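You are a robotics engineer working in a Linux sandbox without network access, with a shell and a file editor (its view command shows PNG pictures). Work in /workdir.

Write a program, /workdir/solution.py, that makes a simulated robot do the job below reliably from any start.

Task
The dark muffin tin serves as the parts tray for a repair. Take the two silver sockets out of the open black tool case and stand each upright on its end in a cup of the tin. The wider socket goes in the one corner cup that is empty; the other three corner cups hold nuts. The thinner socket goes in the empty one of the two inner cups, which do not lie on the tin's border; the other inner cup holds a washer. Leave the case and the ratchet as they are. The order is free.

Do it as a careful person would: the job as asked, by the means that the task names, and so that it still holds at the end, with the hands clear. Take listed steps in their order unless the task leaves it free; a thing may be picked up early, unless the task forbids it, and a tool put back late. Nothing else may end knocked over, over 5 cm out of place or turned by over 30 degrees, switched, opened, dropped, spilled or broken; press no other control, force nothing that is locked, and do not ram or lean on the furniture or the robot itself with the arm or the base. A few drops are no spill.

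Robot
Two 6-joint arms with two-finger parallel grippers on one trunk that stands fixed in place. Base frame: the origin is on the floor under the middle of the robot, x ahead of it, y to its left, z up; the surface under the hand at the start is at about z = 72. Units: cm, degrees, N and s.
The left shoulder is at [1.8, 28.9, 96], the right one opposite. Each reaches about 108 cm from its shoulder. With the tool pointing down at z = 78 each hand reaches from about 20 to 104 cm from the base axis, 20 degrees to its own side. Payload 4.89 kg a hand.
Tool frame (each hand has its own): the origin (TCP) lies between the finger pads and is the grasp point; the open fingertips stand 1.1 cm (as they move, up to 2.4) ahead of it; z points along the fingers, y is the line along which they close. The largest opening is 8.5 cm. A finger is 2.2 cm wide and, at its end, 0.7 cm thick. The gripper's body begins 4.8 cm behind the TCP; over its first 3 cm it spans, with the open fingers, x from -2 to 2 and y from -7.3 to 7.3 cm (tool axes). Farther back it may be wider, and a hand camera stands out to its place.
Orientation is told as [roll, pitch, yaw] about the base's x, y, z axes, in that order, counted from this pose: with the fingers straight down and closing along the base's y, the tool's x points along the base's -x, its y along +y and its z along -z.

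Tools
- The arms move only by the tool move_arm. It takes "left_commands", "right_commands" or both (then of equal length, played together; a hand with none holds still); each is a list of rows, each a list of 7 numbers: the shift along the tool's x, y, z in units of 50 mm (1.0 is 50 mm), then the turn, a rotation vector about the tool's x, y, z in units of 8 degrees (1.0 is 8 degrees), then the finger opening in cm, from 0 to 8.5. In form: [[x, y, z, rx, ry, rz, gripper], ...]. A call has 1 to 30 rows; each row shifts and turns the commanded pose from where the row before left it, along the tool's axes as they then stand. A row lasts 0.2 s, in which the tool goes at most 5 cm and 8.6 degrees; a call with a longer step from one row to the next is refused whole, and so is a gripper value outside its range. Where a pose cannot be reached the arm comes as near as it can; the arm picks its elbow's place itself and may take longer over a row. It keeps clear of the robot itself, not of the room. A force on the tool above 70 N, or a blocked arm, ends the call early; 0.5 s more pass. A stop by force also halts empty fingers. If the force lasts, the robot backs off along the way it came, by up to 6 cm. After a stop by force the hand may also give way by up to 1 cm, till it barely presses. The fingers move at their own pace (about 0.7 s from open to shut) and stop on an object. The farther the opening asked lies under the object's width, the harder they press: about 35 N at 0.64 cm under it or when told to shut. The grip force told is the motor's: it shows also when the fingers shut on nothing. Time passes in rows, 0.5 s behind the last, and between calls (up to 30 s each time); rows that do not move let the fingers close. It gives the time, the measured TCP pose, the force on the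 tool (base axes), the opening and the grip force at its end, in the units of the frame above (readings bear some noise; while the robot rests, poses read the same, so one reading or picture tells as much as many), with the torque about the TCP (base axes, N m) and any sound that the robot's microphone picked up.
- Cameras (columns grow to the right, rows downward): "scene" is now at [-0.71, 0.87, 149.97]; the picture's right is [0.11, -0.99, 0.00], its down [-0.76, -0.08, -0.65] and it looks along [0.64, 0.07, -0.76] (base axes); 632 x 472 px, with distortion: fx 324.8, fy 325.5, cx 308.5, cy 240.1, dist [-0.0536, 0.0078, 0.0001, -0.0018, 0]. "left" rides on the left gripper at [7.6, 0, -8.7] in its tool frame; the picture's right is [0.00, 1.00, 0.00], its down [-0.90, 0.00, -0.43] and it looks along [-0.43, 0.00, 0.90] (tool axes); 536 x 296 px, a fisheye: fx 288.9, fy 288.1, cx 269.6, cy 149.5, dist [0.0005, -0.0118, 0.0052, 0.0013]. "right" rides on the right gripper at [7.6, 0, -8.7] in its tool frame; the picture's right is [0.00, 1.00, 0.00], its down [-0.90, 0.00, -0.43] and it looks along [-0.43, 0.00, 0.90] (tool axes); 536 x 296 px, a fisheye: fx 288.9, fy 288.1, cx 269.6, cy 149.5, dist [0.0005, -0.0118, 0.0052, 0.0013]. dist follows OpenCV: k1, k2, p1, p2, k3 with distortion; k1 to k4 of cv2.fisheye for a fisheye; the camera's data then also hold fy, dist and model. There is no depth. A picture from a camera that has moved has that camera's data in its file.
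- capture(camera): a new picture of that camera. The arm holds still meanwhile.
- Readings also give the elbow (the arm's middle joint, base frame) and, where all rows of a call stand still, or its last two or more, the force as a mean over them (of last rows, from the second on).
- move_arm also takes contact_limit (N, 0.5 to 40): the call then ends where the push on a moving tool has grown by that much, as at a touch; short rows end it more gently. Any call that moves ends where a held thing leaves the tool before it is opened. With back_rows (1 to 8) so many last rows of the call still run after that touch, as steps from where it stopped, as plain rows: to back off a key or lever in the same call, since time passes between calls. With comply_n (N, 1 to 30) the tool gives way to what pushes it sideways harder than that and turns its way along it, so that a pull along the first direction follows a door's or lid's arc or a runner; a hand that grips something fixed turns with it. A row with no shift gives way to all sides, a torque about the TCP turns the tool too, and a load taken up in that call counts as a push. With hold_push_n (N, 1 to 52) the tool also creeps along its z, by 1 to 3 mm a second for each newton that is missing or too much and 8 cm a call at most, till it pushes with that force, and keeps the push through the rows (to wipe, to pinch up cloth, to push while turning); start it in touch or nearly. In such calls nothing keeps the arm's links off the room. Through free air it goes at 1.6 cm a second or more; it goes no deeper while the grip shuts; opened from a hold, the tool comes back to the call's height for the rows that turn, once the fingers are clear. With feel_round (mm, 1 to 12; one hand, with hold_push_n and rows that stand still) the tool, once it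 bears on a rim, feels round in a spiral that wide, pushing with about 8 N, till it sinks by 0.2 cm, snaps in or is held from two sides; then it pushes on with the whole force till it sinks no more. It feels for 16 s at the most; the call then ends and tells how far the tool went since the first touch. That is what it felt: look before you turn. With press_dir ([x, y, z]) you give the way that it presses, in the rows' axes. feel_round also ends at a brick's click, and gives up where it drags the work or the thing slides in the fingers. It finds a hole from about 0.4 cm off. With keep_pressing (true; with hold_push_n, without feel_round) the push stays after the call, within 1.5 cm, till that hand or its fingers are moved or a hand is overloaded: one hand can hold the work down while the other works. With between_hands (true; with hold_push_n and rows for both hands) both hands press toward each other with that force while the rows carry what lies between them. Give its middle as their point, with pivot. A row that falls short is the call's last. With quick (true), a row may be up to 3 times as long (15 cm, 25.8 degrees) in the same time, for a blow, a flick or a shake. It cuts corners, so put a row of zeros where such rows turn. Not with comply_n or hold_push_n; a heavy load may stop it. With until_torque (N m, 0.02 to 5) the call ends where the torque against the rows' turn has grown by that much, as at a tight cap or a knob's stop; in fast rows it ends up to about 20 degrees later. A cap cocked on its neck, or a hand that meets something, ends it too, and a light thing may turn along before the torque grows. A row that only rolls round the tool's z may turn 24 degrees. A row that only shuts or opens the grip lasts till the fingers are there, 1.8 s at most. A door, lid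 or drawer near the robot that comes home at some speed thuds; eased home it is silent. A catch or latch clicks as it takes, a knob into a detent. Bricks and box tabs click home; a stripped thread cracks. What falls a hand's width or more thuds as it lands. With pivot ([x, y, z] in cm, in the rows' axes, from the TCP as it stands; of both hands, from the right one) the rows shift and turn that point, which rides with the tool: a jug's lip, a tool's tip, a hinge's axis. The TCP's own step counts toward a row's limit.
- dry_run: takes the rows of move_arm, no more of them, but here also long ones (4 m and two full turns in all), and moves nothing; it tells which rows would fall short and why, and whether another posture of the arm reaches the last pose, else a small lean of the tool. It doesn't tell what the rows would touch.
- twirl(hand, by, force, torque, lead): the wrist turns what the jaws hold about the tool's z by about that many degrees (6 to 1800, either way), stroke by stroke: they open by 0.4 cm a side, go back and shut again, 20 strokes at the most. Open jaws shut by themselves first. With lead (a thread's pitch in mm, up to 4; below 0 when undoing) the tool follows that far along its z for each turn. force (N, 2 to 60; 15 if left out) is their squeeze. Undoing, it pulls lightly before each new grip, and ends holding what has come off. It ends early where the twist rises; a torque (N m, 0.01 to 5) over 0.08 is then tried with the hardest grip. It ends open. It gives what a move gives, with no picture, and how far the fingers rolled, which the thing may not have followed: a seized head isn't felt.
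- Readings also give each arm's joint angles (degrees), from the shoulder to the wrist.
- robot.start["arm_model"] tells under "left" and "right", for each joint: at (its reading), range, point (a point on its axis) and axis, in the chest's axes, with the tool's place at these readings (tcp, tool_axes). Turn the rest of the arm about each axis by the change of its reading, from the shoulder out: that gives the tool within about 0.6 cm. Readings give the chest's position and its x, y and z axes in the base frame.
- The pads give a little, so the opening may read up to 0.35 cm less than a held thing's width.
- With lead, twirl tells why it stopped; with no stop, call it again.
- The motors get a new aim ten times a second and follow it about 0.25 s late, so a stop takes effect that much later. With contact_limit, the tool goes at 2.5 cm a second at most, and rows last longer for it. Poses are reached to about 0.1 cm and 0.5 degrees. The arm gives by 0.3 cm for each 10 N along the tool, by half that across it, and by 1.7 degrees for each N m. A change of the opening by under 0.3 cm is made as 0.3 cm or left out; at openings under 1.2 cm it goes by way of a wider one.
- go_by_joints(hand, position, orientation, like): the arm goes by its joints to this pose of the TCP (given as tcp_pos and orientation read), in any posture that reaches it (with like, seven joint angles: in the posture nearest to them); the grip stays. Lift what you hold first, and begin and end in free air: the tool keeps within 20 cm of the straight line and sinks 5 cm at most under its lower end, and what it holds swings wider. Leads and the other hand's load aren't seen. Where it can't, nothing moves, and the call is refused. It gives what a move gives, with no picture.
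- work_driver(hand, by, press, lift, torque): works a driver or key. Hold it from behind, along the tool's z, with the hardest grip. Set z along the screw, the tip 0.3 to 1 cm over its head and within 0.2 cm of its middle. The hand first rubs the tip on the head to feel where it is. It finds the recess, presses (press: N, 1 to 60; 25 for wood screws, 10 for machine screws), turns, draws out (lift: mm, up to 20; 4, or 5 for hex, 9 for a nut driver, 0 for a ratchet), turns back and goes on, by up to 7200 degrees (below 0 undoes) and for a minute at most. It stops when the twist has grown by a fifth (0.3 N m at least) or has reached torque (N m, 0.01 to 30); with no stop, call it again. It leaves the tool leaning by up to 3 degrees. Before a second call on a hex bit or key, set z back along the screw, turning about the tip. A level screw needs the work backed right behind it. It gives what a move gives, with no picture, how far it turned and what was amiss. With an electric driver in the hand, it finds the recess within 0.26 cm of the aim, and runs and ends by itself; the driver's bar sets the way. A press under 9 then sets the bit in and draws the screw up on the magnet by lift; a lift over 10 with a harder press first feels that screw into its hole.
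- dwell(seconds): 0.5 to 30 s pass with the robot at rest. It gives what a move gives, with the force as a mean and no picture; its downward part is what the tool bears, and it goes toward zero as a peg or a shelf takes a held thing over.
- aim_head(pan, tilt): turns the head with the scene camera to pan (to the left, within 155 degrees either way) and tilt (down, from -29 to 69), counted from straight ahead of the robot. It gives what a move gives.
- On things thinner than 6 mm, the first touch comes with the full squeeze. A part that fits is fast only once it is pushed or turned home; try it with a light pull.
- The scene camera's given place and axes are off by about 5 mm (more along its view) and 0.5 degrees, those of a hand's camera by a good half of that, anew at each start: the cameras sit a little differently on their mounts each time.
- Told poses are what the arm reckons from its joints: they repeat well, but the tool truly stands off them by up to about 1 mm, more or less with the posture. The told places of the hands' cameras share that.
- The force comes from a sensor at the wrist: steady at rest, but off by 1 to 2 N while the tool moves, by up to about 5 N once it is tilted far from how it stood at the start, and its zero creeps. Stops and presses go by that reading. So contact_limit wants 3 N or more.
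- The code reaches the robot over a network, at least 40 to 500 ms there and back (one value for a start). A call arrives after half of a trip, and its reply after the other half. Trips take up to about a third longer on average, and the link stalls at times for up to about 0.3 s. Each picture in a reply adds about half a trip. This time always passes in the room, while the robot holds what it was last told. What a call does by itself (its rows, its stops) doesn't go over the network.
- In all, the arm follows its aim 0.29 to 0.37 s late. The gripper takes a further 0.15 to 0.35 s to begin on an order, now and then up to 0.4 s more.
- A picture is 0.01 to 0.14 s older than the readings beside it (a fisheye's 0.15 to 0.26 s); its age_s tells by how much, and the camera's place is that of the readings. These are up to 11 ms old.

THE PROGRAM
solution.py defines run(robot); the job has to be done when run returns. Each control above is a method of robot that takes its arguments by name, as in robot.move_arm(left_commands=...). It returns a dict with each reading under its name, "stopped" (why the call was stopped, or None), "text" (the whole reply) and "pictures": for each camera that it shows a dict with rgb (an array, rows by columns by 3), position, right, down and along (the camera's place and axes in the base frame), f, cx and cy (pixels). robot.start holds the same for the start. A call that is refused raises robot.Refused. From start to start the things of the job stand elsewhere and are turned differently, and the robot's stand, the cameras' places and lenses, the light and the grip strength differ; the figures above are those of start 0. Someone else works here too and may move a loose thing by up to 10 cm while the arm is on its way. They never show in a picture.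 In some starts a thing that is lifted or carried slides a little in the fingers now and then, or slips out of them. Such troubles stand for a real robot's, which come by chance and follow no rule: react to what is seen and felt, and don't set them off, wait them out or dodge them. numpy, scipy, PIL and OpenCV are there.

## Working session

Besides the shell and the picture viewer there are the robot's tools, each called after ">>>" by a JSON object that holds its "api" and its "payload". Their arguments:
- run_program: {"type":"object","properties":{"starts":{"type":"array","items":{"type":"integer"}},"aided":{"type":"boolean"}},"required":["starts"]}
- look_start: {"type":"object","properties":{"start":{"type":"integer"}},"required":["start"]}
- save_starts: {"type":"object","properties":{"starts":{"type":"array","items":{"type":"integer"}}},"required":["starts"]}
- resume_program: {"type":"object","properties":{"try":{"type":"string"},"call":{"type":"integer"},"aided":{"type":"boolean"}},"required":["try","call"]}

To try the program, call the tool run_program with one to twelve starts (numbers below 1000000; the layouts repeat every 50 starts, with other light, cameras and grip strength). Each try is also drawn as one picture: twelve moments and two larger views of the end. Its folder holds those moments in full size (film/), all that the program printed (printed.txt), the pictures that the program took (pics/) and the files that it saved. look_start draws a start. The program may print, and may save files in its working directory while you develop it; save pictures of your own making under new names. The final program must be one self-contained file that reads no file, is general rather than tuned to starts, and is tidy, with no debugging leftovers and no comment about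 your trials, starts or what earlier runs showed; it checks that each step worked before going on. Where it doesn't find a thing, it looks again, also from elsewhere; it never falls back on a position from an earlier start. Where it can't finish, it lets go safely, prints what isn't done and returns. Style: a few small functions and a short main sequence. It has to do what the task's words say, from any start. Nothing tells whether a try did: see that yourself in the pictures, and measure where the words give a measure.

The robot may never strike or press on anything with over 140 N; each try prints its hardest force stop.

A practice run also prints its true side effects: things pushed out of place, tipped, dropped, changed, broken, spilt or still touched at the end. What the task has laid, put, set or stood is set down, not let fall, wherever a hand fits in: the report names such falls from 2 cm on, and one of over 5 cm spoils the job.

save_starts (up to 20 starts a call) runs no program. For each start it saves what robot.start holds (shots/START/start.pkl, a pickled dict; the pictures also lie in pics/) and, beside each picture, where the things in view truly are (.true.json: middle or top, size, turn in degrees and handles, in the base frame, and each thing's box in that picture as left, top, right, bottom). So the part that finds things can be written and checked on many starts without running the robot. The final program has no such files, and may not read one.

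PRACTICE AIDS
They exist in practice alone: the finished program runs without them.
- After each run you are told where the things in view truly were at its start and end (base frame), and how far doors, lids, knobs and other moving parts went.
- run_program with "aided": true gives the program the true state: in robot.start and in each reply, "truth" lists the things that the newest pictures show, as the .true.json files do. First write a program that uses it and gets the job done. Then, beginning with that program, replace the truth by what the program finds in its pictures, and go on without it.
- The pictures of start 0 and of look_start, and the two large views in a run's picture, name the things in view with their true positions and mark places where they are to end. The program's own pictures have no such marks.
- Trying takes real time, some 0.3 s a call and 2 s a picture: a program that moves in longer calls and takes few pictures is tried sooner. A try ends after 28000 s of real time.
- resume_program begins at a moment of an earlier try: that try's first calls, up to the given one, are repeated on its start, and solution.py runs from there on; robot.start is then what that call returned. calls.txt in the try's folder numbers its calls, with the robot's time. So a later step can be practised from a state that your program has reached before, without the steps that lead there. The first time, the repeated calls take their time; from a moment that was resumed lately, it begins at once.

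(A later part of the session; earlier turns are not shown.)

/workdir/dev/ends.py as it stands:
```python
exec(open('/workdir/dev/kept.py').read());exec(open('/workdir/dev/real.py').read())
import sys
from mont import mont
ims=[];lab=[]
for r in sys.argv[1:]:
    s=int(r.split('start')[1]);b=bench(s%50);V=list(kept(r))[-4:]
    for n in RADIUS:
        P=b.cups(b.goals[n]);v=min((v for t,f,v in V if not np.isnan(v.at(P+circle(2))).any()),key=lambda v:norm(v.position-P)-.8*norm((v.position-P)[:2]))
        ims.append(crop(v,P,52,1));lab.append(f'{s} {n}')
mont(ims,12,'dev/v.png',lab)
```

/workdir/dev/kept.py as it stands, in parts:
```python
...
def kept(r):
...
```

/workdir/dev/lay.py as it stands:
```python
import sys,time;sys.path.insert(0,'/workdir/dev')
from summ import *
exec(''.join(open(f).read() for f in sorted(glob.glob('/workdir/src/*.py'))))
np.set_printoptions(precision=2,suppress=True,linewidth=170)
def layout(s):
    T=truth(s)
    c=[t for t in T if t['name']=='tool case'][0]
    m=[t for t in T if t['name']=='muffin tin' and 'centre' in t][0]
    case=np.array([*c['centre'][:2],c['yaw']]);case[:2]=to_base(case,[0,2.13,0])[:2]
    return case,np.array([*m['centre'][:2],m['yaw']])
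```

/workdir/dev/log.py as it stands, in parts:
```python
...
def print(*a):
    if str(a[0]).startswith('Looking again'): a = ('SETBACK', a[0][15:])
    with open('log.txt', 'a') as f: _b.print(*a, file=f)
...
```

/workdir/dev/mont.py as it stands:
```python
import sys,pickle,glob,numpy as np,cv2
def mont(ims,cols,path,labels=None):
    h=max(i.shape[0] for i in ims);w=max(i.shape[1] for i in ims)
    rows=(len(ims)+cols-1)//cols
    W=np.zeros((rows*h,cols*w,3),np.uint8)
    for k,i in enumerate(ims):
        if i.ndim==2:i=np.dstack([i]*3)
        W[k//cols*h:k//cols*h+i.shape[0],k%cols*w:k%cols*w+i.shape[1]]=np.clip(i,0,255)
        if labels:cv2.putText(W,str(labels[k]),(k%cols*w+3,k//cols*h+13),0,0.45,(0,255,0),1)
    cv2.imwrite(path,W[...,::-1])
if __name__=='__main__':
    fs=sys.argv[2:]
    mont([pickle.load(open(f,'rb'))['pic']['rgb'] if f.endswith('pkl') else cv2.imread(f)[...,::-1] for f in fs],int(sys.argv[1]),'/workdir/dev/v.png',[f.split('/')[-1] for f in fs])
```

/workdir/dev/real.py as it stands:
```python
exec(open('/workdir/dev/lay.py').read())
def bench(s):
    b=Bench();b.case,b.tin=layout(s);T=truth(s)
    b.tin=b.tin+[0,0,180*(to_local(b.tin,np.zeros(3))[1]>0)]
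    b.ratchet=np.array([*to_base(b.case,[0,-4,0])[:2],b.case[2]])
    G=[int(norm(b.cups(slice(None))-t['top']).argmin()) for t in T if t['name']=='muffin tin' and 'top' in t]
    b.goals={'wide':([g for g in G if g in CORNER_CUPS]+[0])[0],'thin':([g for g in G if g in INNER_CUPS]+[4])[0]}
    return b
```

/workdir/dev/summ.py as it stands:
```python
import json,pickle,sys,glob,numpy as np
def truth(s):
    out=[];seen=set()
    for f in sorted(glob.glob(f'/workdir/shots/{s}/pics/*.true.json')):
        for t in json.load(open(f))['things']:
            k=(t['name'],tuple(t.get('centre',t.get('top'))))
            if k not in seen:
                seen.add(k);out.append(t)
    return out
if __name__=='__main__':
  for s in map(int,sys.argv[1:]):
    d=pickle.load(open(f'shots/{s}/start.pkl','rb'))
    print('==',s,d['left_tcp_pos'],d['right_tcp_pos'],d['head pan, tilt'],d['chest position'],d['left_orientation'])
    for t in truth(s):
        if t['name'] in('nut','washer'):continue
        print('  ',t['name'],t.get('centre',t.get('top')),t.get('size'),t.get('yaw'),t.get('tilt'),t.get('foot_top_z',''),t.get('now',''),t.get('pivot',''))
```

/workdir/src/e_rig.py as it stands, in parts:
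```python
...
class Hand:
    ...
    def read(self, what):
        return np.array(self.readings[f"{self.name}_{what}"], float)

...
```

>>> {"api": "run_program", "payload": {"starts": [224,225,226,227,228,229,230,231,232,233,234,235], "aided": false}}

```text
start 224: the program ran to its end; ended at 425 s after 144 calls; force stops 0; side effects: none; picture: runs/038_start224/film.png
truly, at the start (base frame, cm): socket middle [61.8, 5.7, 74.1], turned -163.0 degrees; muffin tin top [87.4, -7.3, 72.4], turned -45.0 degrees; socket middle [80.0, 11.3, 74.1], turned -163.0 degrees; tool case middle [71.9, 17.3, 74.2], turned -163.0 degrees; ratchet middle [71.3, 19.1, 74.4], turned -163.0 degrees; tool case lid middle [77.1, 0.7, 88.3], turned to 100.0 degrees (shut 0.0, open 100.0); charging cable middle [60.1, 51.2, 72.3]; test page button middle [60.6, 63.5, 86.5], slid to -0.0 (shut 0.0, open 0.2); nut middle [104.4, -24.2, 72.8], turned -45.0 degrees; printer cable middle [41.2, 47.4, 72.3]; muffin tin middle [101.8, -9.9, 73.6], turned -45.0 degrees; washer middle [104.7, -12.7, 72.5], turned -45.0 degrees
truly, at the end (base frame, cm): socket middle [87.2, -7.1, 73.7], turned -39.0 degrees; muffin tin top [87.2, -7.2, 72.4], turned -45.0 degrees; tool case middle [71.9, 17.3, 74.2], turned -163.0 degrees; ratchet middle [71.3, 19.1, 74.4], turned -163.0 degrees; test page button middle [60.6, 63.5, 86.5], slid to -0.0 (shut 0.0, open 0.2); scanner lid middle [70.3, 77.5, 90.6], turned to -0.0 degrees (shut 0.0, open 80.0); phone charger middle [51.6, 61.5, 73.4], turned -25.0 degrees; printer cable middle [41.2, 47.4, 72.3]; charging cable middle [60.1, 51.2, 72.3]; printer middle [69.3, 76.4, 80.6], turned -45.0 degrees
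truly, parts that move: tool case lid turns from 0 (shut) to 100 (open) degrees: 100 at the start, 100 to 100 on the way, 100 at the end; test page button slides from 0 (shut) to 2 (open) mm: -0 at the start, -0 to -0 on the way, -0 at the end; scanner lid turns from 0 (shut) to 80 (open) degrees: -0 at the start, -0 to -0 on the way, -0 at the end; copy button slides from 0 (shut) to 2 (open) mm: -0 at the start, -0 to -0 on the way, -0 at the end; printer power button slides from 0 (shut) to 2 (open) mm: -0 at the start, -0 to -0 on the way, -0 at the end
Looking again: the wide socket is not in the fingers.
Looking again: the wide socket is not as it was seen before.
The wide socket stands in its cup.
The thin socket stands in its cup.

start 225: the program ran to its end; ended at 250 s after 88 calls; force stops 0; side effects: none; picture: runs/038_start225/film.png
truly, at the start (base frame, cm): socket middle [89.0, 23.0, 74.1], turned 13.0 degrees; muffin tin top [61.7, -17.0, 72.4], turned -90.0 degrees; socket middle [70.6, 18.5, 74.1], turned 13.0 degrees; muffin tin top [70.0, -25.0, 72.4], turned -90.0 degrees; tool case middle [78.2, 12.0, 74.2], turned 13.0 degrees; ratchet middle [78.6, 10.2, 74.4], turned 13.0 degrees; muffin tin middle [70.0, -29.0, 73.6], turned -90.0 degrees; washer middle [70.0, -33.0, 72.5], turned -90.0 degrees; nut middle [61.7, -41.0, 72.8], turned -90.0 degrees; nut middle [78.3, -17.0, 72.8], turned -90.0 degrees; printer cable middle [67.7, 54.3, 72.3]
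truly, at the end (base frame, cm): socket middle [61.8, -17.0, 73.7], turned 38.0 degrees; muffin tin top [61.7, -17.0, 72.4], turned -90.0 degrees; socket middle [70.2, -25.1, 73.7], turned 33.0 degrees; muffin tin top [70.0, -25.0, 72.4], turned -90.0 degrees; tool case middle [78.2, 12.0, 74.2], turned 13.0 degrees; ratchet middle [78.6, 10.2, 74.4], turned 13.0 degrees; tool case lid middle [74.2, 29.0, 88.3], turned to 100.0 degrees (shut 0.0, open 100.0)
truly, parts that move: tool case lid turns from 0 (shut) to 100 (open) degrees: 100 at the start, 100 to 100 on the way, 100 at the end; test page button slides from 0 (shut) to 2 (open) mm: -0 at the start, -0 to -0 on the way, -0 at the end; scanner lid turns from 0 (shut) to 80 (open) degrees: -0 at the start, -0 to -0 on the way, -0 at the end; paper tray slides from 0 (shut) to 225 (open) mm: 0 at the start, 0 to 0 on the way, 0 at the end
The wide socket stands in its cup.
The thin socket stands in its cup.

start 226: the program ran to its end; ended at 4286 s after 1410 calls; force stops 0; side effects: socket on the floor; picture: runs/038_start226/film.png
truly, at the start (base frame, cm): socket middle [63.2, 3.8, 74.1], turned 172.0 degrees; muffin tin top [66.7, -22.0, 72.4], turned -90.0 degrees; socket middle [82.0, 1.1, 74.1], turned 172.0 degrees; muffin tin top [75.0, -30.0, 72.4], turned -90.0 degrees; tool case middle [77.3, 10.0, 74.2], turned 172.0 degrees; ratchet middle [77.6, 11.8, 74.4], turned 172.0 degrees; nut middle [66.7, -46.0, 72.8], turned -90.0 degrees; muffin tin middle [75.0, -34.0, 73.6], turned -90.0 degrees; tool case lid middle [74.8, -7.3, 88.3], turned to 100.0 degrees (shut 0.0, open 100.0); washer middle [75.0, -38.0, 72.5], turned -90.0 degrees; nut middle [83.3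, -46.0, 72.8], turned -90.0 degrees; nut middle [83.3, -22.0, 72.8], turned -90.0 degrees
truly, at the end (base frame, cm): socket middle [52.4, 20.3, 1.2], turned -155.0 degrees; muffin tin top [66.1, -25.8, 72.4], turned -89.0 degrees; socket middle [74.7, -33.6, 73.7], turned -76.0 degrees; muffin tin top [74.6, -33.6, 72.4], turned -89.0 degrees; tool case middle [77.3, 10.0, 74.2], turned 172.0 degrees; ratchet middle [77.6, 11.8, 74.4], turned 172.0 degrees
truly, parts that move: tool case lid turns from 0 (shut) to 100 (open) degrees: 100 at the start, 100 to 100 on the way, 100 at the end; test page button slides from 0 (shut) to 2 (open) mm: -0 at the start, -0 to -0 on the way, -0 at the end; paper tray slides from 0 (shut) to 225 (open) mm: 0 at the start, 0 to 0 on the way, 0 at the end; scanner lid turns from 0 (shut) to 80 (open) degrees: -0 at the start, -0 to -0 on the way, -0 at the end; copy button slides from 0 (shut) to 2 (open) mm: -0 at the start, -0 to -0 on the way, -0 at the end; printer power button slides from 0 (shut) to 2 (open) mm: -0 at the start, -0 to -0 on the way, -0 at the end
Looking again: the right hand did not arrive (stopped in row 13 (right hand): the held thing left the tool; the commanded pose is now the measured one).
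Looking again: the tin had to be drawn aside.
Looking again: the wide socket is not seen to stand in its cup.
Looking again: the thin socket has slipped.
Looking again: the wide socket is not seen to stand in its cup.
Looking again: the left hand did not arrive (stopped in row 10 (left hand): the held thing left the tool; the commanded pose is now the measured one).
Looking again: the wide socket is not seen to stand in its cup.
Looking again: the wide socket is not seen to stand in its cup.
Looking again: the wide socket is not seen to stand in its cup.
Looking again: the wide socket is not seen to stand in its cup.
Looking again: the wide socket is not seen to stand in its cup.
Looking again: the wide socket is not seen to stand in its cup.
Looking again: the wide socket is not seen to stand in its cup.
Looking again: the wide socket is not seen to stand in its cup.
Looking again: the wide socket is not seen to stand in its cup.
Looking again: the wide socket is not seen to stand in its cup.
Looking again: the wide socket is not seen to stand in its cup.
Looking again: the wide socket is not seen to stand in its cup.
Looking again: the wide socket is not seen to stand in its cup.
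Looking again: the wide socket is not seen to stand in its cup.
Looking again: the wide socket is not seen to stand in its cup.
Looking again: the wide socket is not seen to stand in its cup.
Looking again: the wide socket is not seen to stand in its cup.
Not done: the wide socket does not stand in its cup.
The thin socket stands in its cup.

start 227: the program ran to its end; ended at 262 s after 95 calls; force stops 0; side effects: none; picture: runs/038_start227/film.png
truly, at the start (base frame, cm): socket middle [68.2, 12.6, 74.1], turned -173.0 degrees; muffin tin top [66.7, -12.0, 72.4], turned -90.0 degrees; socket middle [87.1, 14.9, 74.1], turned -173.0 degrees; muffin tin top [75.0, -20.0, 72.4], turned -90.0 degrees; tool case middle [80.2, 22.3, 74.2], turned -173.0 degrees; ratchet middle [80.0, 24.2, 74.4], turned -173.0 degrees; muffin tin middle [75.0, -24.0, 73.6], turned -90.0 degrees; nut middle [66.7, -36.0, 72.8], turned -90.0 degrees; washer middle [75.0, -28.0, 72.5], turned -90.0 degrees; tool case lid middle [82.3, 5.0, 88.3], turned to 100.0 degrees (shut 0.0, open 100.0); nut middle [83.3, -36.0, 72.8], turned -90.0 degrees; nut middle [83.3, -12.0, 72.8], turned -90.0 degrees; poker set box middle [105.0, -25.5, 81.6], turned -88.0 degrees; photo frames box middle [105.0, -25.5, 77.1], turned -92.0 degrees; charging cable middle [88.7, 48.7, 72.3]
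truly, at the end (base frame, cm): socket middle [66.3, -11.8, 73.7], turned -81.0 degrees; muffin tin top [66.6, -12.0, 72.4], turned -90.0 degrees; socket middle [74.9, -20.0, 73.7], turned -97.0 degrees; muffin tin top [74.9, -20.0, 72.4], turned -90.0 degrees; tool case middle [80.2, 22.3, 74.2], turned -173.0 degrees; ratchet middle [80.0, 24.2, 74.4], turned -173.0 degrees
truly, parts that move: tool case lid turns from 0 (shut) to 100 (open) degrees: 100 at the start, 100 to 100 on the way, 100 at the end; test page button slides from 0 (shut) to 2 (open) mm: -0 at the start, -0 to -0 on the way, -0 at the end; paper tray slides from 0 (shut) to 225 (open) mm: 0 at the start, 0 to 0 on the way, 0 at the end
Looking again: the thin socket is not in the fingers.
The wide socket stands in its cup.
The thin socket stands in its cup.

start 228: the program ran to its end; ended at 591 s after 173 calls; force stops 0; side effects: none; picture: runs/038_start228/film.png
truly, at the start (base frame, cm): socket middle [101.9, 9.0, 74.1], turned -12.0 degrees; muffin tin top [71.7, -22.0, 72.4], turned -90.0 degrees; socket middle [83.4, 12.9, 74.1], turned -12.0 degrees; muffin tin top [80.0, -30.0, 72.4], turned -90.0 degrees; tool case middle [87.5, 3.7, 74.2], turned -12.0 degrees; ratchet middle [87.1, 1.9, 74.4], turned -12.0 degrees; tool case lid middle [91.1, 20.8, 88.3], turned to 100.0 degrees (shut 0.0, open 100.0); nut middle [71.7, -46.0, 72.8], turned -90.0 degrees; muffin tin middle [80.0, -34.0, 73.6], turned -90.0 degrees; washer middle [80.0, -38.0, 72.5], turned -90.0 degrees; nut middle [88.3, -46.0, 72.8], turned -90.0 degrees; nut middle [88.3, -22.0, 72.8], turned -90.0 degrees; charging cable middle [93.7, 38.7, 72.3]; printer cable middle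 [77.7, 49.3, 72.3]
truly, at the end (base frame, cm): socket middle [71.5, -21.9, 73.7], turned -79.0 degrees; muffin tin top [71.7, -22.0, 72.4], turned -90.0 degrees; socket middle [80.2, -30.1, 73.7], turned -13.0 degrees; muffin tin top [80.0, -30.0, 72.4], turned -90.0 degrees; tool case middle [87.4, 3.9, 74.2], turned -12.0 degrees; ratchet middle [87.0, 2.1, 74.4], turned -12.0 degrees
truly, parts that move: tool case lid turns from 0 (shut) to 100 (open) degrees: 100 at the start, 100 to 100 on the way, 100 at the end; test page button slides from 0 (shut) to 2 (open) mm: -0 at the start, -0 to -0 on the way, -0 at the end; paper tray slides from 0 (shut) to 225 (open) mm: 0 at the start, 0 to 0 on the way, 0 at the end; scanner lid turns from 0 (shut) to 80 (open) degrees: -0 at the start, -0 to -0 on the way, -0 at the end
Looking again: the wide socket has slipped.
Looking again: the thin socket is not in the fingers.
Looking again: the wide socket has slipped.
Looking again: the wide socket has slipped.
The wide socket stands in its cup.
The thin socket stands in its cup.

start 229: the program ran to its end; ended at 766 s after 269 calls; force stops 0; side effects: none; picture: runs/038_start229/film.png
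truly, at the start (base frame, cm): socket middle [73.2, 2.1, 74.1], turned -172.0 degrees; muffin tin top [71.7, -17.0, 72.4], turned -90.0 degrees; socket middle [92.1, 4.6, 74.1], turned -172.0 degrees; muffin tin top [80.0, -25.0, 72.4], turned -90.0 degrees; tool case middle [85.1, 11.9, 74.2], turned -172.0 degrees; ratchet middle [84.9, 13.7, 74.4], turned -172.0 degrees; muffin tin middle [80.0, -29.0, 73.6], turned -90.0 degrees; nut middle [71.7, -41.0, 72.8], turned -90.0 degrees; washer middle [80.0, -33.0, 72.5], turned -90.0 degrees; nut middle [88.3, -41.0, 72.8], turned -90.0 degrees; tool case lid middle [87.4, -5.4, 88.3], turned to 100.0 degrees (shut 0.0, open 100.0); nut middle [88.3, -17.0, 72.8], turned -90.0 degrees; poker set box middle [110.0, -30.5, 81.6], turned -88.0 degrees; printer cable middle [77.7, 54.3, 72.3]; photo frames box middle [110.0, -30.5, 77.1], turned -92.0 degrees; shelf kit box middle [110.0, -30.5, 73.7], turned -89.0 degrees
truly, at the end (base frame, cm): socket middle [71.4, -17.3, 73.7], turned -17.0 degrees; muffin tin top [71.5, -17.1, 72.4], turned -90.0 degrees; socket middle [79.9, -24.9, 73.7], turned 141.0 degrees; muffin tin top [79.9, -25.0, 72.4], turned -90.0 degrees; tool case middle [85.1, 11.9, 74.2], turned -172.0 degrees; ratchet middle [84.9, 13.7, 74.4], turned -172.0 degrees
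truly, parts that move: tool case lid turns from 0 (shut) to 100 (open) degrees: 100 at the start, 100 to 100 on the way, 100 at the end; test page button slides from 0 (shut) to 2 (open) mm: -0 at the start, -0 to -0 on the way, -0 at the end
Looking again: the left hand did not arrive (stopped in row 14 (left hand): the held thing left the tool; the commanded pose is now the measured one).
Looking again: the thin socket has slipped.
Looking again: the thin socket has slipped.
Looking again: the left hand did not arrive (stopped in row 16 (left hand): the held thing left the tool; the commanded pose is now the measured one).
Looking again: the thin socket has slipped.
Looking again: the thin socket has slipped.
The wide socket stands in its cup.
The thin socket stands in its cup.

start 230: the program ran to its end; ended at 1755 s after 561 calls; force stops 0; side effects: none; picture: runs/038_start230/film.png
truly, at the start (base frame, cm): socket middle [67.6, 18.3, 74.1], turned 104.0 degrees; muffin tin top [66.7, -22.0, 72.4], turned -90.0 degrees; socket middle [72.4, -0.1, 74.1], turned 104.0 degrees; muffin tin top [75.0, -30.0, 72.4], turned -90.0 degrees; tool case middle [78.8, 7.6, 74.2], turned 104.0 degrees; ratchet middle [80.6, 8.1, 74.4], turned 104.0 degrees; tool case lid middle [61.9, 3.3, 88.3], turned to 100.0 degrees (shut 0.0, open 100.0); nut middle [66.7, -46.0, 72.8], turned -90.0 degrees; muffin tin middle [75.0, -34.0, 73.6], turned -90.0 degrees; washer middle [75.0, -38.0, 72.5], turned -90.0 degrees; charging cable middle [88.7, 38.7, 72.3]; printer cable middle [72.7, 49.3, 72.3]; test page button middle [97.8, 47.0, 86.5], slid to -0.0 (shut 0.0, open 0.2); nut middle [83.3, -46.0, 72.8], turned -90.0 degrees; phone charger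 middle [90.0, 52.0, 73.4], turned -70.0 degrees; nut middle [83.3, -22.0, 72.8], turned -90.0 degrees
truly, at the end (base frame, cm): socket middle [66.7, -25.0, 73.7], turned -118.0 degrees; muffin tin top [66.7, -25.2, 72.4], turned -90.0 degrees; socket middle [75.1, -33.2, 73.7], turned 98.0 degrees; muffin tin top [75.1, -33.2, 72.4], turned -90.0 degrees; tool case middle [78.8, 7.6, 74.2], turned 104.0 degrees; ratchet middle [80.6, 8.1, 74.4], turned 104.0 degrees
truly, parts that move: tool case lid turns from 0 (shut) to 100 (open) degrees: 100 at the start, 100 to 100 on the way, 100 at the end; test page button slides from 0 (shut) to 2 (open) mm: -0 at the start, -0 to -0 on the way, -0 at the end; paper tray slides from 0 (shut) to 225 (open) mm: 0 at the start, 0 to 0 on the way, 0 at the end; copy button slides from 0 (shut) to 2 (open) mm: -0 at the start, -0 to -0 on the way, -0 at the end; scanner lid turns from 0 (shut) to 80 (open) degrees: -0 at the start, -0 to -0 on the way, -0 at the end
Looking again: the wide socket is not in the fingers.
Looking again: the right hand did not arrive (stopped in row 4 (right hand): the held thing left the tool; the commanded pose is now the measured one).
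Looking again: the wide socket has slipped.
Looking again: the thin socket has slipped.
Looking again: the wide socket has slipped.
Looking again: the left hand did not arrive (stopped in row 30 (left hand): the held thing left the tool; the commanded pose is now the measured one).
Looking again: the right hand did not arrive (stopped in row 5 (right hand): the held thing left the tool; the commanded pose is now the measured one).
Looking again: the thin socket has slipped.
Looking again: the right hand did not arrive (stopped in row 7 (right hand): the held thing left the tool; the commanded pose is now the measured one).
Looking again: the left hand did not arrive (stopped in row 7 (left hand): the held thing left the tool; the commanded pose is now the measured one).
Looking again: the wide socket has slipped.
Looking again: the right hand did not arrive (stopped in row 9 (right hand): the held thing left the tool; the commanded pose is now the measured one).
Looking again: the tin had to be drawn aside.
Looking again: the wide socket has slipped.
The wide socket stands in its cup.
The thin socket stands in its cup.

start 231: the program ran to its end; ended at 291 s after 97 calls; force stops 0; side effects: none; picture: runs/038_start231/film.png
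truly, at the start (base frame, cm): socket middle [74.0, 25.3, 74.1], turned 78.0 degrees; muffin tin top [66.7, -17.0, 72.4], turned -90.0 degrees; socket middle [69.9, 6.7, 74.1], turned 78.0 degrees; muffin tin top [75.0, -25.0, 72.4], turned -90.0 degrees; tool case middle [79.1, 10.7, 74.2], turned 78.0 degrees; ratchet middle [80.9, 10.3, 74.4], turned 78.0 degrees; tool case lid middle [62.0, 14.5, 88.3], turned to 100.0 degrees (shut 0.0, open 100.0); muffin tin middle [75.0, -29.0, 73.6], turned -90.0 degrees; nut middle [66.7, -41.0, 72.8], turned -90.0 degrees; washer middle [75.0, -33.0, 72.5], turned -90.0 degrees; nut middle [83.3, -17.0, 72.8], turned -90.0 degrees; nut middle [83.3, -41.0, 72.8], turned -90.0 degrees
truly, at the end (base frame, cm): socket middle [66.7, -17.1, 73.7], turned 78.0 degrees; muffin tin top [66.6, -17.0, 72.4], turned -90.0 degrees; socket middle [74.9, -25.0, 73.7], turned 75.0 degrees; muffin tin top [75.0, -25.0, 72.4], turned -90.0 degrees; tool case middle [79.1, 10.7, 74.2], turned 78.0 degrees; ratchet middle [80.9, 10.3, 74.4], turned 78.0 degrees
truly, parts that move: tool case lid turns from 0 (shut) to 100 (open) degrees: 100 at the start, 100 to 100 on the way, 100 at the end; test page button slides from 0 (shut) to 2 (open) mm: -0 at the start, -0 to -0 on the way, -0 at the end; paper tray slides from 0 (shut) to 225 (open) mm: 0 at the start, 0 to 0 on the way, 0 at the end; copy button slides from 0 (shut) to 2 (open) mm: -0 at the start, -0 to -0 on the way, -0 at the end; scanner lid turns from 0 (shut) to 80 (open) degrees: -0 at the start, -0 to -0 on the way, -0 at the end
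Looking again: the thin socket is not in the fingers.
The wide socket stands in its cup.
The thin socket stands in its cup.

start 232: the program ran to its end; ended at 271 s after 100 calls; force stops 0; side effects: none; picture: runs/038_start232/film.png
truly, at the start (base frame, cm): socket middle [62.1, 5.3, 74.1], turned -179.0 degrees; muffin tin top [71.7, -17.0, 72.4], turned -90.0 degrees; socket middle [81.1, 5.5, 74.1], turned -179.0 degrees; muffin tin top [80.0, -25.0, 72.4], turned -90.0 degrees; tool case middle [75.1, 13.5, 74.2], turned -179.0 degrees; ratchet middle [75.1, 15.4, 74.4], turned -179.0 degrees; tool case lid middle [75.3, -3.9, 88.3], turned to 100.0 degrees (shut 0.0, open 100.0); nut middle [71.7, -41.0, 72.8], turned -90.0 degrees; muffin tin middle [80.0, -29.0, 73.6], turned -90.0 degrees; washer middle [80.0, -33.0, 72.5], turned -90.0 degrees
truly, at the end (base frame, cm): socket middle [71.5, -16.9, 73.7], turned 172.0 degrees; muffin tin top [71.6, -16.9, 72.4], turned -90.0 degrees; socket middle [79.9, -25.0, 73.7], turned 135.0 degrees; muffin tin top [80.0, -24.9, 72.4], turned -90.0 degrees; tool case middle [75.1, 13.5, 74.2], turned -179.0 degrees; ratchet middle [75.0, 15.4, 74.4], turned -179.0 degrees
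truly, parts that move: tool case lid turns from 0 (shut) to 100 (open) degrees: 100 at the start, 100 to 100 on the way, 100 at the end
The wide socket stands in its cup.
The thin socket stands in its cup.

start 233: the program ran to its end; ended at 302 s after 102 calls; force stops 0; side effects: none; picture: runs/038_start233/film.png
truly, at the start (base frame, cm): socket middle [87.2, 2.7, 74.1], turned -81.0 degrees; muffin tin top [66.7, -17.0, 72.4], turned -90.0 degrees; socket middle [84.2, 21.5, 74.1], turned -81.0 degrees; muffin tin top [75.0, -25.0, 72.4], turned -90.0 degrees; tool case middle [77.1, 14.3, 74.2], turned -81.0 degrees; ratchet middle [75.3, 14.0, 74.4], turned -81.0 degrees; tool case lid middle [94.3, 17.2, 88.3], turned to 100.0 degrees (shut 0.0, open 100.0); muffin tin middle [75.0, -29.0, 73.6], turned -90.0 degrees; nut middle [66.7, -41.0, 72.8], turned -90.0 degrees; washer middle [75.0, -33.0, 72.5], turned -90.0 degrees; charging cable middle [88.7, 43.7, 72.3]; nut middle [83.3, -17.0, 72.8], turned -90.0 degrees; test page button middle [97.8, 52.0, 86.5], slid to -0.0 (shut 0.0, open 0.2); printer cable middle [72.7, 54.3, 72.3]
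truly, at the end (base frame, cm): socket middle [66.5, -16.8, 73.7], turned -86.0 degrees; muffin tin top [66.6, -16.9, 72.4], turned -90.0 degrees; socket middle [74.8, -24.7, 73.7], turned -110.0 degrees; muffin tin top [75.0, -24.9, 72.4], turned -90.0 degrees; tool case middle [77.1, 14.3, 74.2], turned -81.0 degrees; ratchet middle [75.3, 14.0, 74.4], turned -81.0 degrees
truly, parts that move: tool case lid turns from 0 (shut) to 100 (open) degrees: 100 at the start, 100 to 100 on the way, 100 at the end; test page button slides from 0 (shut) to 2 (open) mm: -0 at the start, -0 to -0 on the way, -0 at the end; paper tray slides from 0 (shut) to 225 (open) mm: 0 at the start, 0 to 0 on the way, 0 at the end
Looking again: the wide socket is not in the fingers.
The wide socket stands in its cup.
The thin socket stands in its cup.

start 234: the program ran to its end; ended at 338 s after 103 calls; force stops 0; side effects: none; picture: runs/038_start234/film.png
truly, at the start (base frame, cm): socket middle [86.4, -3.8, 74.1], turned -93.0 degrees; muffin tin top [66.7, -22.0, 72.4], turned -90.0 degrees; socket middle [87.4, 15.2, 74.1], turned -93.0 degrees; muffin tin top [75.0, -30.0, 72.4], turned -90.0 degrees; tool case middle [79.0, 9.7, 74.2], turned -93.0 degrees; ratchet middle [77.1, 9.8, 74.4], turned -93.0 degrees; nut middle [66.7, -46.0, 72.8], turned -90.0 degrees; muffin tin middle [75.0, -34.0, 73.6], turned -90.0 degrees; washer middle [75.0, -38.0, 72.5], turned -90.0 degrees; nut middle [83.3, -46.0, 72.8], turned -90.0 degrees; nut middle [83.3, -22.0, 72.8], turned -90.0 degrees; poker set box middle [105.0, -35.5, 81.6], turned -88.0 degrees; tool case lid middle [96.4, 8.8, 88.3], turned to 100.0 degrees (shut 0.0, open 100.0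)
truly, at the end (base frame, cm): socket middle [66.5, -22.1, 73.7], turned -92.0 degrees; muffin tin top [66.6, -22.1, 72.4], turned -90.0 degrees; socket middle [74.9, -30.0, 73.7], turned -93.0 degrees; muffin tin top [75.0, -30.1, 72.4], turned -90.0 degrees; tool case middle [79.0, 9.7, 74.2], turned -93.0 degrees; ratchet middle [77.1, 9.8, 74.4], turned -93.0 degrees
truly, parts that move: tool case lid turns from 0 (shut) to 100 (open) degrees: 100 at the start, 100 to 100 on the way, 100 at the end; test page button slides from 0 (shut) to 2 (open) mm: -0 at the start, -0 to -0 on the way, -0 at the end; scanner lid turns from 0 (shut) to 80 (open) degrees: -0 at the start, -0 to -0 on the way, -0 at the end; copy button slides from 0 (shut) to 2 (open) mm: -0 at the start, -0 to -0 on the way, -0 at the end; paper tray slides from 0 (shut) to 225 (open) mm: 0 at the start, 0 to 0 on the way, 0 at the end
Looking again: the wide socket is not in the fingers.
The wide socket stands in its cup.
The thin socket stands in its cup.

start 235: the program ran to its end; ended at 432 s after 136 calls; force stops 0; side effects: none; picture: runs/038_start235/film.png
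truly, at the start (base frame, cm): socket middle [83.2, -4.3, 74.1], turned -90.0 degrees; muffin tin top [61.7, -17.0, 72.4], turned -90.0 degrees; socket middle [83.1, 14.7, 74.1], turned -90.0 degrees; muffin tin top [70.0, -25.0, 72.4], turned -90.0 degrees; tool case middle [75.0, 8.8, 74.2], turned -90.0 degrees; ratchet middle [73.1, 8.7, 74.4], turned -90.0 degrees; nut middle [61.7, -41.0, 72.8], turned -90.0 degrees; muffin tin middle [70.0, -29.0, 73.6], turned -90.0 degrees; washer middle [70.0, -33.0, 72.5], turned -90.0 degrees; nut middle [78.3, -41.0, 72.8], turned -90.0 degrees; nut middle [78.3, -17.0, 72.8], turned -90.0 degrees; tool case lid middle [92.4, 8.9, 88.3], turned to 100.0 degrees (shut 0.0, open 100.0); printer cable middle [67.7, 54.3, 72.3]; charging cable middle [83.7, 43.7, 72.3]
truly, at the end (base frame, cm): socket middle [61.6, -16.9, 73.7], turned -82.0 degrees; muffin tin top [61.7, -17.0, 72.4], turned -90.0 degrees; socket middle [70.0, -24.7, 73.7], turned -127.0 degrees; muffin tin top [70.0, -25.0, 72.4], turned -90.0 degrees; tool case middle [75.0, 8.8, 74.2], turned -90.0 degrees; ratchet middle [73.1, 8.7, 74.4], turned -89.0 degrees
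truly, parts that move: tool case lid turns from 0 (shut) to 100 (open) degrees: 100 at the start, 100 to 100 on the way, 100 at the end; test page button slides from 0 (shut) to 2 (open) mm: -0 at the start, -0 to -0 on the way, -0 at the end; paper tray slides from 0 (shut) to 225 (open) mm: 0 at the start, 0 to 0 on the way, 0 at the end
Looking again: the thin socket has slipped.
Looking again: the left hand did not arrive (stopped in row 9 (left hand): the held thing left the tool; the commanded pose is now the measured one).
The wide socket stands in its cup.
The thin socket stands in its cup.
```

```bash
cd /workdir && cp solution.py dev/clean_038.py && mkdir -p keep/226 && cp -r runs/038_start226/pics keep/226/p && cp runs/038_start226/calls.txt keep/226/; python dev/ends.py runs/038_start*; head -c 9000 runs/038_start226/calls.txt | cut -c1-200 | sed -n 1,60p
```

```text
1 1.5 s aim_head
2 3.8 s move_arm
3 5.9 s move_arm
4 9.7 s move_arm
5 12.8 s move_arm
6 13.0 s capture
7 17.4 s move_arm
8 17.6 s capture
9 22.1 s move_arm
10 25.8 s move_arm
11 26.0 s capture
12 30.9 s move_arm
13 36.8 s move_arm
14 37.0 s capture
15 40.5 s move_arm
16 40.7 s capture
17 45.8 s move_arm
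18 50.3 s move_arm
19 50.5 s capture
20 56.0 s move_arm
21 56.3 s capture
22 64.9 s move_arm
23 67.2 s move_arm
24 71.8 s move_arm
25 72.0 s capture
26 75.9 s move_arm
27 76.1 s capture
28 79.8 s move_arm
29 80.0 s capture
30 86.6 s move_arm
31 86.8 s capture
32 88.9 s move_arm
33 93.1 s move_arm
34 94.6 s move_arm
35 97.3 s move_arm
36 99.2 s move_arm
37 103.0 s move_arm
38 105.6 s move_arm
39 107.3 s move_arm
40 110.0 s move_arm
41 111.8 s move_arm
42 112.0 s capture
43 119.8 s move_arm
44 126.6 s move_arm
45 126.8 s capture
46 130.1 s move_arm
47 134.0 s move_arm
48 136.2 s move_arm
49 138.9 s move_arm
50 142.8 s move_arm
51 147.7 s move_arm
52 152.4 s move_arm
53 152.7 s capture
54 156.2 s move_arm
55 156.4 s capture
56 161.4 s move_arm
57 166.1 s move_arm
58 166.3 s capture
59 171.7 s move_arm
60 176.9 s move_armTraceback (most recent call last):
  File "/workdir/dev/ends.py", line 8, in <module>
    P=b.cups(b.goals[n]);v=min((v for t,f,v in V if not np.isnan(v.at(P+circle(2))).any()),key=lambda v:norm(v.position-P)-.8*norm((v.position-P)[:2]))
                           ~~~^^^^^^^^^^^^^^^^^^^^^^^^^^^^^^^^^^^^^^^^^^^^^^^^^^^^^^^^^^^^^^^^^^^^^^^^^^^^^^^^^^^^^^^^^^^^^^^^^^^^^^^^^^^^^^^^^^^^^^^^^
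ValueError: min() iterable argument is empty
```

View /workdir/dev/v.png

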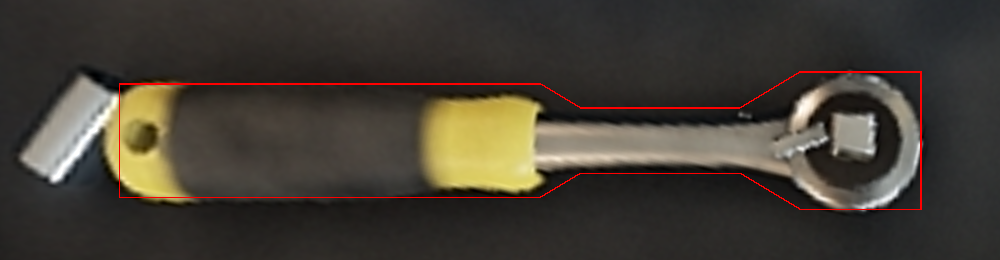

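View /workdir/runs/038_start226/film.png

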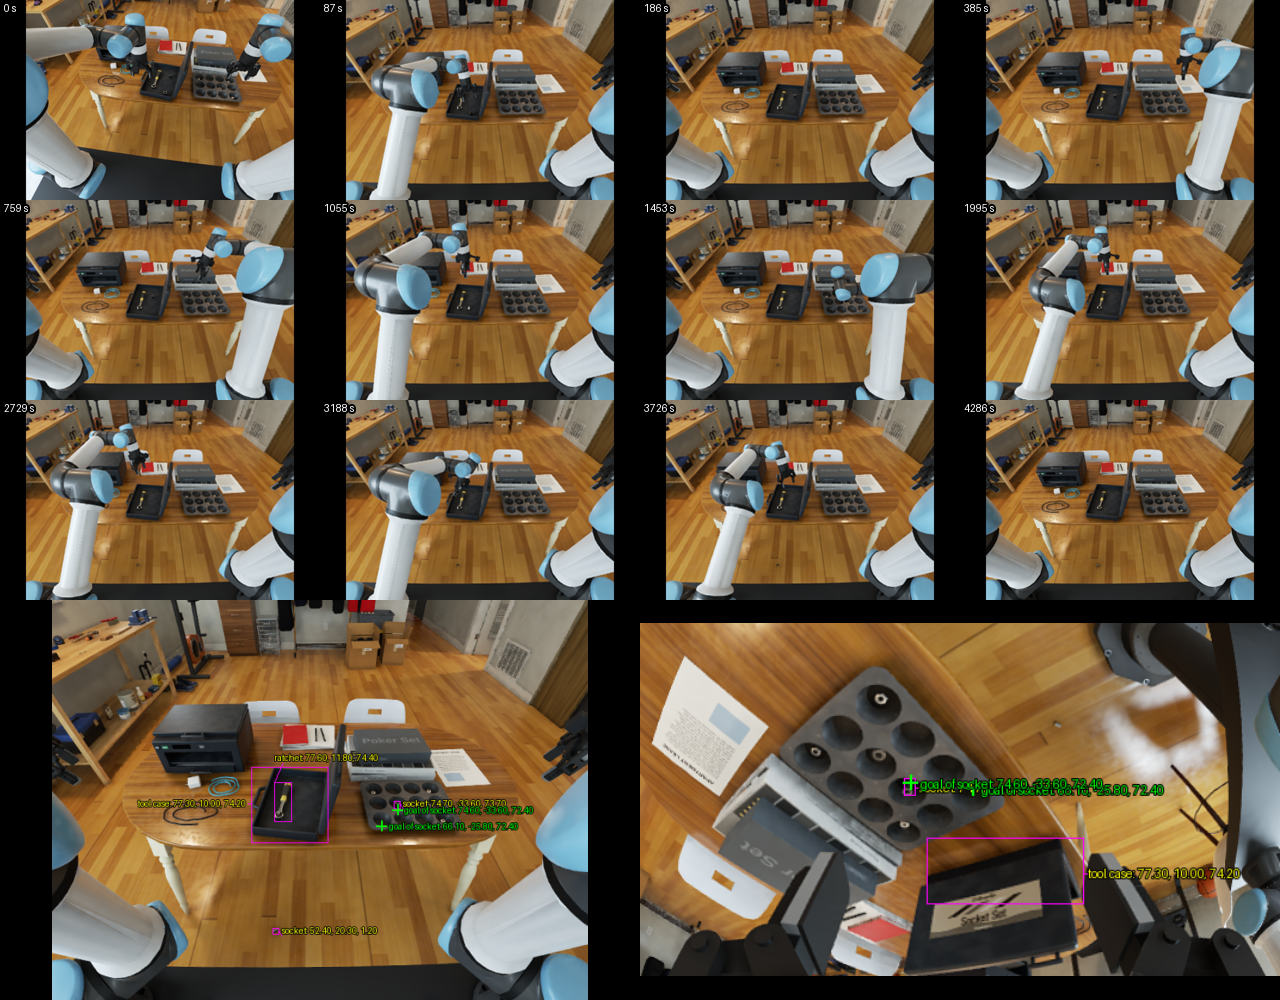

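```bash
cd /workdir && cat dev/ends.py dev/kept.py dev/real.py | cut -c1-260; python dev/ends.py $(ls -d runs/038_start* | grep -v 226); ls runs/038_start226 runs/038_start226/film; ls runs/038_start226/pics | wc -l; for r in runs/038_*; do echo $r $(ls $r/pics | wc -l) $(stat -c %y $r/film.png | cut -c12-19); done
```

```text
exec(open('/workdir/dev/kept.py').read());exec(open('/workdir/dev/real.py').read())
import sys
from mont import mont
ims=[];lab=[]
for r in sys.argv[1:]:
    s=int(r.split('start')[1]);b=bench(s%50);V=list(kept(r))[-4:]
    for n in RADIUS:
        P=b.cups(b.goals[n]);v=min((v for t,f,v in V if not np.isnan(v.at(P+circle(2))).any()),key=lambda v:norm(v.position-P)-.8*norm((v.position-P)[:2]))
        ims.append(crop(v,P,52,1));lab.append(f'{s} {n}')
mont(ims,12,'dev/v.png',lab)
exec(open('/workdir/dev/data.py').read())
import json
def kept(r):
    T=[float(l.split()[1]) for l in open(r+'/calls.txt') if 'capture' in l]
    d=r+'/p' if os.path.exists(r+'/p') else r+'/pics'
    def load(f):
        p=json.load(open(f[:-3]+'json'));p['rgb']=cv2.imread(f)[:,:,::-1].copy()
        if 'scene' in f:return p,None
        A=np.array([p[a] for a in ('right','down','along')]);ax=CAMERA_AXES.T@A
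        pitch=np.degrees(np.arcsin(ax[0,2]));yaw=np.degrees(np.arctan2(-ax[1,0],ax[1,1]))
        return p,np.array([*(np.array(p['position'])-CAMERA@ax),pitch,yaw])
    M={h:mount_error(*load(f'{d}/000_{h}.png')) for h in SIDES}
    F=[f for f in sorted(glob.glob(d+'/*.png'),key=lambda f:int(f.split('/')[-1].split('_')[0])) if '/000_' not in f]
    for t,f in zip(T,F):
        p,pose=load(f)
        if pose is None:continue
        yield t,f.split('/')[-1][:-4],hand_view(p,pose,8.5,M['left' if 'left' in f else 'right'])
def bench_for(r):
    b=Bench();b.case,b.tin,b.ratchet=world(next(caps(r+'/cap_005*')))
    b.goals={'wide':0,'thin':4}
    return b
def crop(v,p,n=40,z=3,g=.7):
    u,w=map(int,v.pixels(np.array(p,float)));im=np.pad(v.picture['rgb'],((n,n),(n,n),(0,0)))[w:w+2*n,u:u+2*n]
    return cv2.resize((255*(im/255)**g).astype(np.uint8),None,fx=z,fy=z,interpolation=cv2.INTER_CUBIC)
exec(open('/workdir/dev/lay.py').read())
def bench(s):
    b=Bench();b.case,b.tin=layout(s);T=truth(s)
    b.tin=b.tin+[0,0,180*(to_local(b.tin,np.zeros(3))[1]>0)]
    b.ratchet=np.array([*to_base(b.case,[0,-4,0])[:2],b.case[2]])
    G=[int(norm(b.cups(slice(None))-t['top']).argmin()) for t in T if t['name']=='muffin tin' and 'top' in t]
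    b.goals={'wide':([g for g in G if g in CORNER_CUPS]+[0])[0],'thin':([g for g in G if g in INNER_CUPS]+[4])[0]}
    return b
runs/038_start226:
calls.txt
film
film.png
pics
printed.txt
solution.py

runs/038_start226/film:
00_0s.png
01_87s.png
02_186s.png
03_385s.png
04_759s.png
05_1055s.png
06_1453s.png
07_1995s.png
08_2729s.png
09_3188s.png
10_3726s.png
11_4286s.png
1170
runs/038_start224 84 00:00:00
runs/038_start225 52 00:00:00
runs/038_start226 1170 00:00:00
runs/038_start227 60 00:00:00
runs/038_start228 100 00:00:00
runs/038_start229 150 00:00:00
runs/038_start230 290 00:00:00
runs/038_start231 62 00:00:00
runs/038_start232 54 00:00:00
runs/038_start233 64 00:00:00
runs/038_start234 66 00:00:00
runs/038_start235 82 00:00:00
```

View /workdir/dev/v.png

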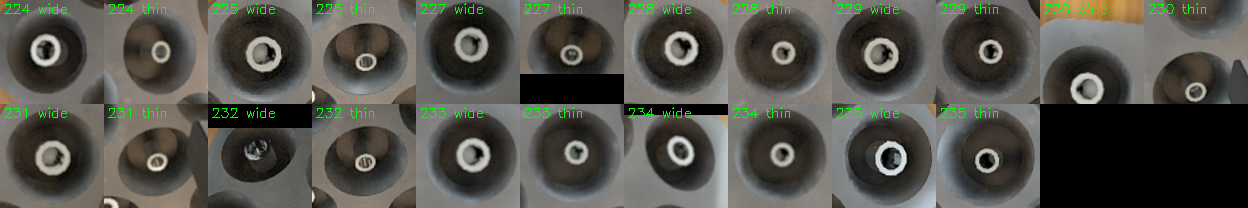

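```bash
cd /workdir && sed -n 44,64p runs/038_start226/calls.txt | tr '\n' ';'; cat > dev/t55.py <<'E'
exec(open('/workdir/dev/kept.py').read());exec(open('/workdir/dev/real.py').read())
from mont import mont
np.set_printoptions(precision=1,suppress=True)
ims=[];lab=[]
for t,f,v in kept('keep/226'):
    if t>200:break
    if t>85:
        print(t,f,v.position);ims.append(v.picture['rgb']);lab.append(f'{t} {f}')
mont(ims[:6],3,'dev/w.png',lab)
E
python dev/t55.py; cat dev/lay.py | cut -c1-200; grep -rn -i "table" dev/*.py | grep -i -E "edge|oval|ellip" | cut -c1-160 | head
```

```text
44 126.6 s move_arm;45 126.8 s capture;46 130.1 s move_arm;47 134.0 s move_arm;48 136.2 s move_arm;49 138.9 s move_arm;50 142.8 s move_arm;51 147.7 s move_arm;52 152.4 s move_arm;53 152.7 s capture;54 156.2 s move_arm;55 156.4 s capture;56 161.4 s move_arm;57 166.1 s move_arm;58 166.3 s capture;59 171.7 s move_arm;60 176.9 s move_arm;61 177.2 s capture;62 180.0 s move_arm;63 180.3 s capture;64 186.2 s move_arm;86.8 042_left [66.6  3.8 94.8]
112.0 057_left [65.3  7.7 94.4]
126.8 062_right [55.3  2.1 98.4]
152.7 073_left [ 70.7   9.5 118.2]
156.4 075_left [ 64.5   9.7 117.5]
166.3 079_right [ 61.1 -35.5 125.4]
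177.2 083_left [83.7  2.3 96.3]
180.3 085_left [64.7  6.8 96. ]
193.6 089_right [ 81.   -1.1 110.1]
import sys,time;sys.path.insert(0,'/workdir/dev')
from summ import *
exec(''.join(open(f).read() for f in sorted(glob.glob('/workdir/src/*.py'))))
np.set_printoptions(precision=2,suppress=True,linewidth=170)
def layout(s):
    T=truth(s)
    c=[t for t in T if t['name']=='tool case'][0]
    m=[t for t in T if t['name']=='muffin tin' and 'centre' in t][0]
    case=np.array([*c['centre'][:2],c['yaw']]);case[:2]=to_base(case,[0,2.13,0])[:2]
    return case,np.array([*m['centre'][:2],m['yaw']])
```

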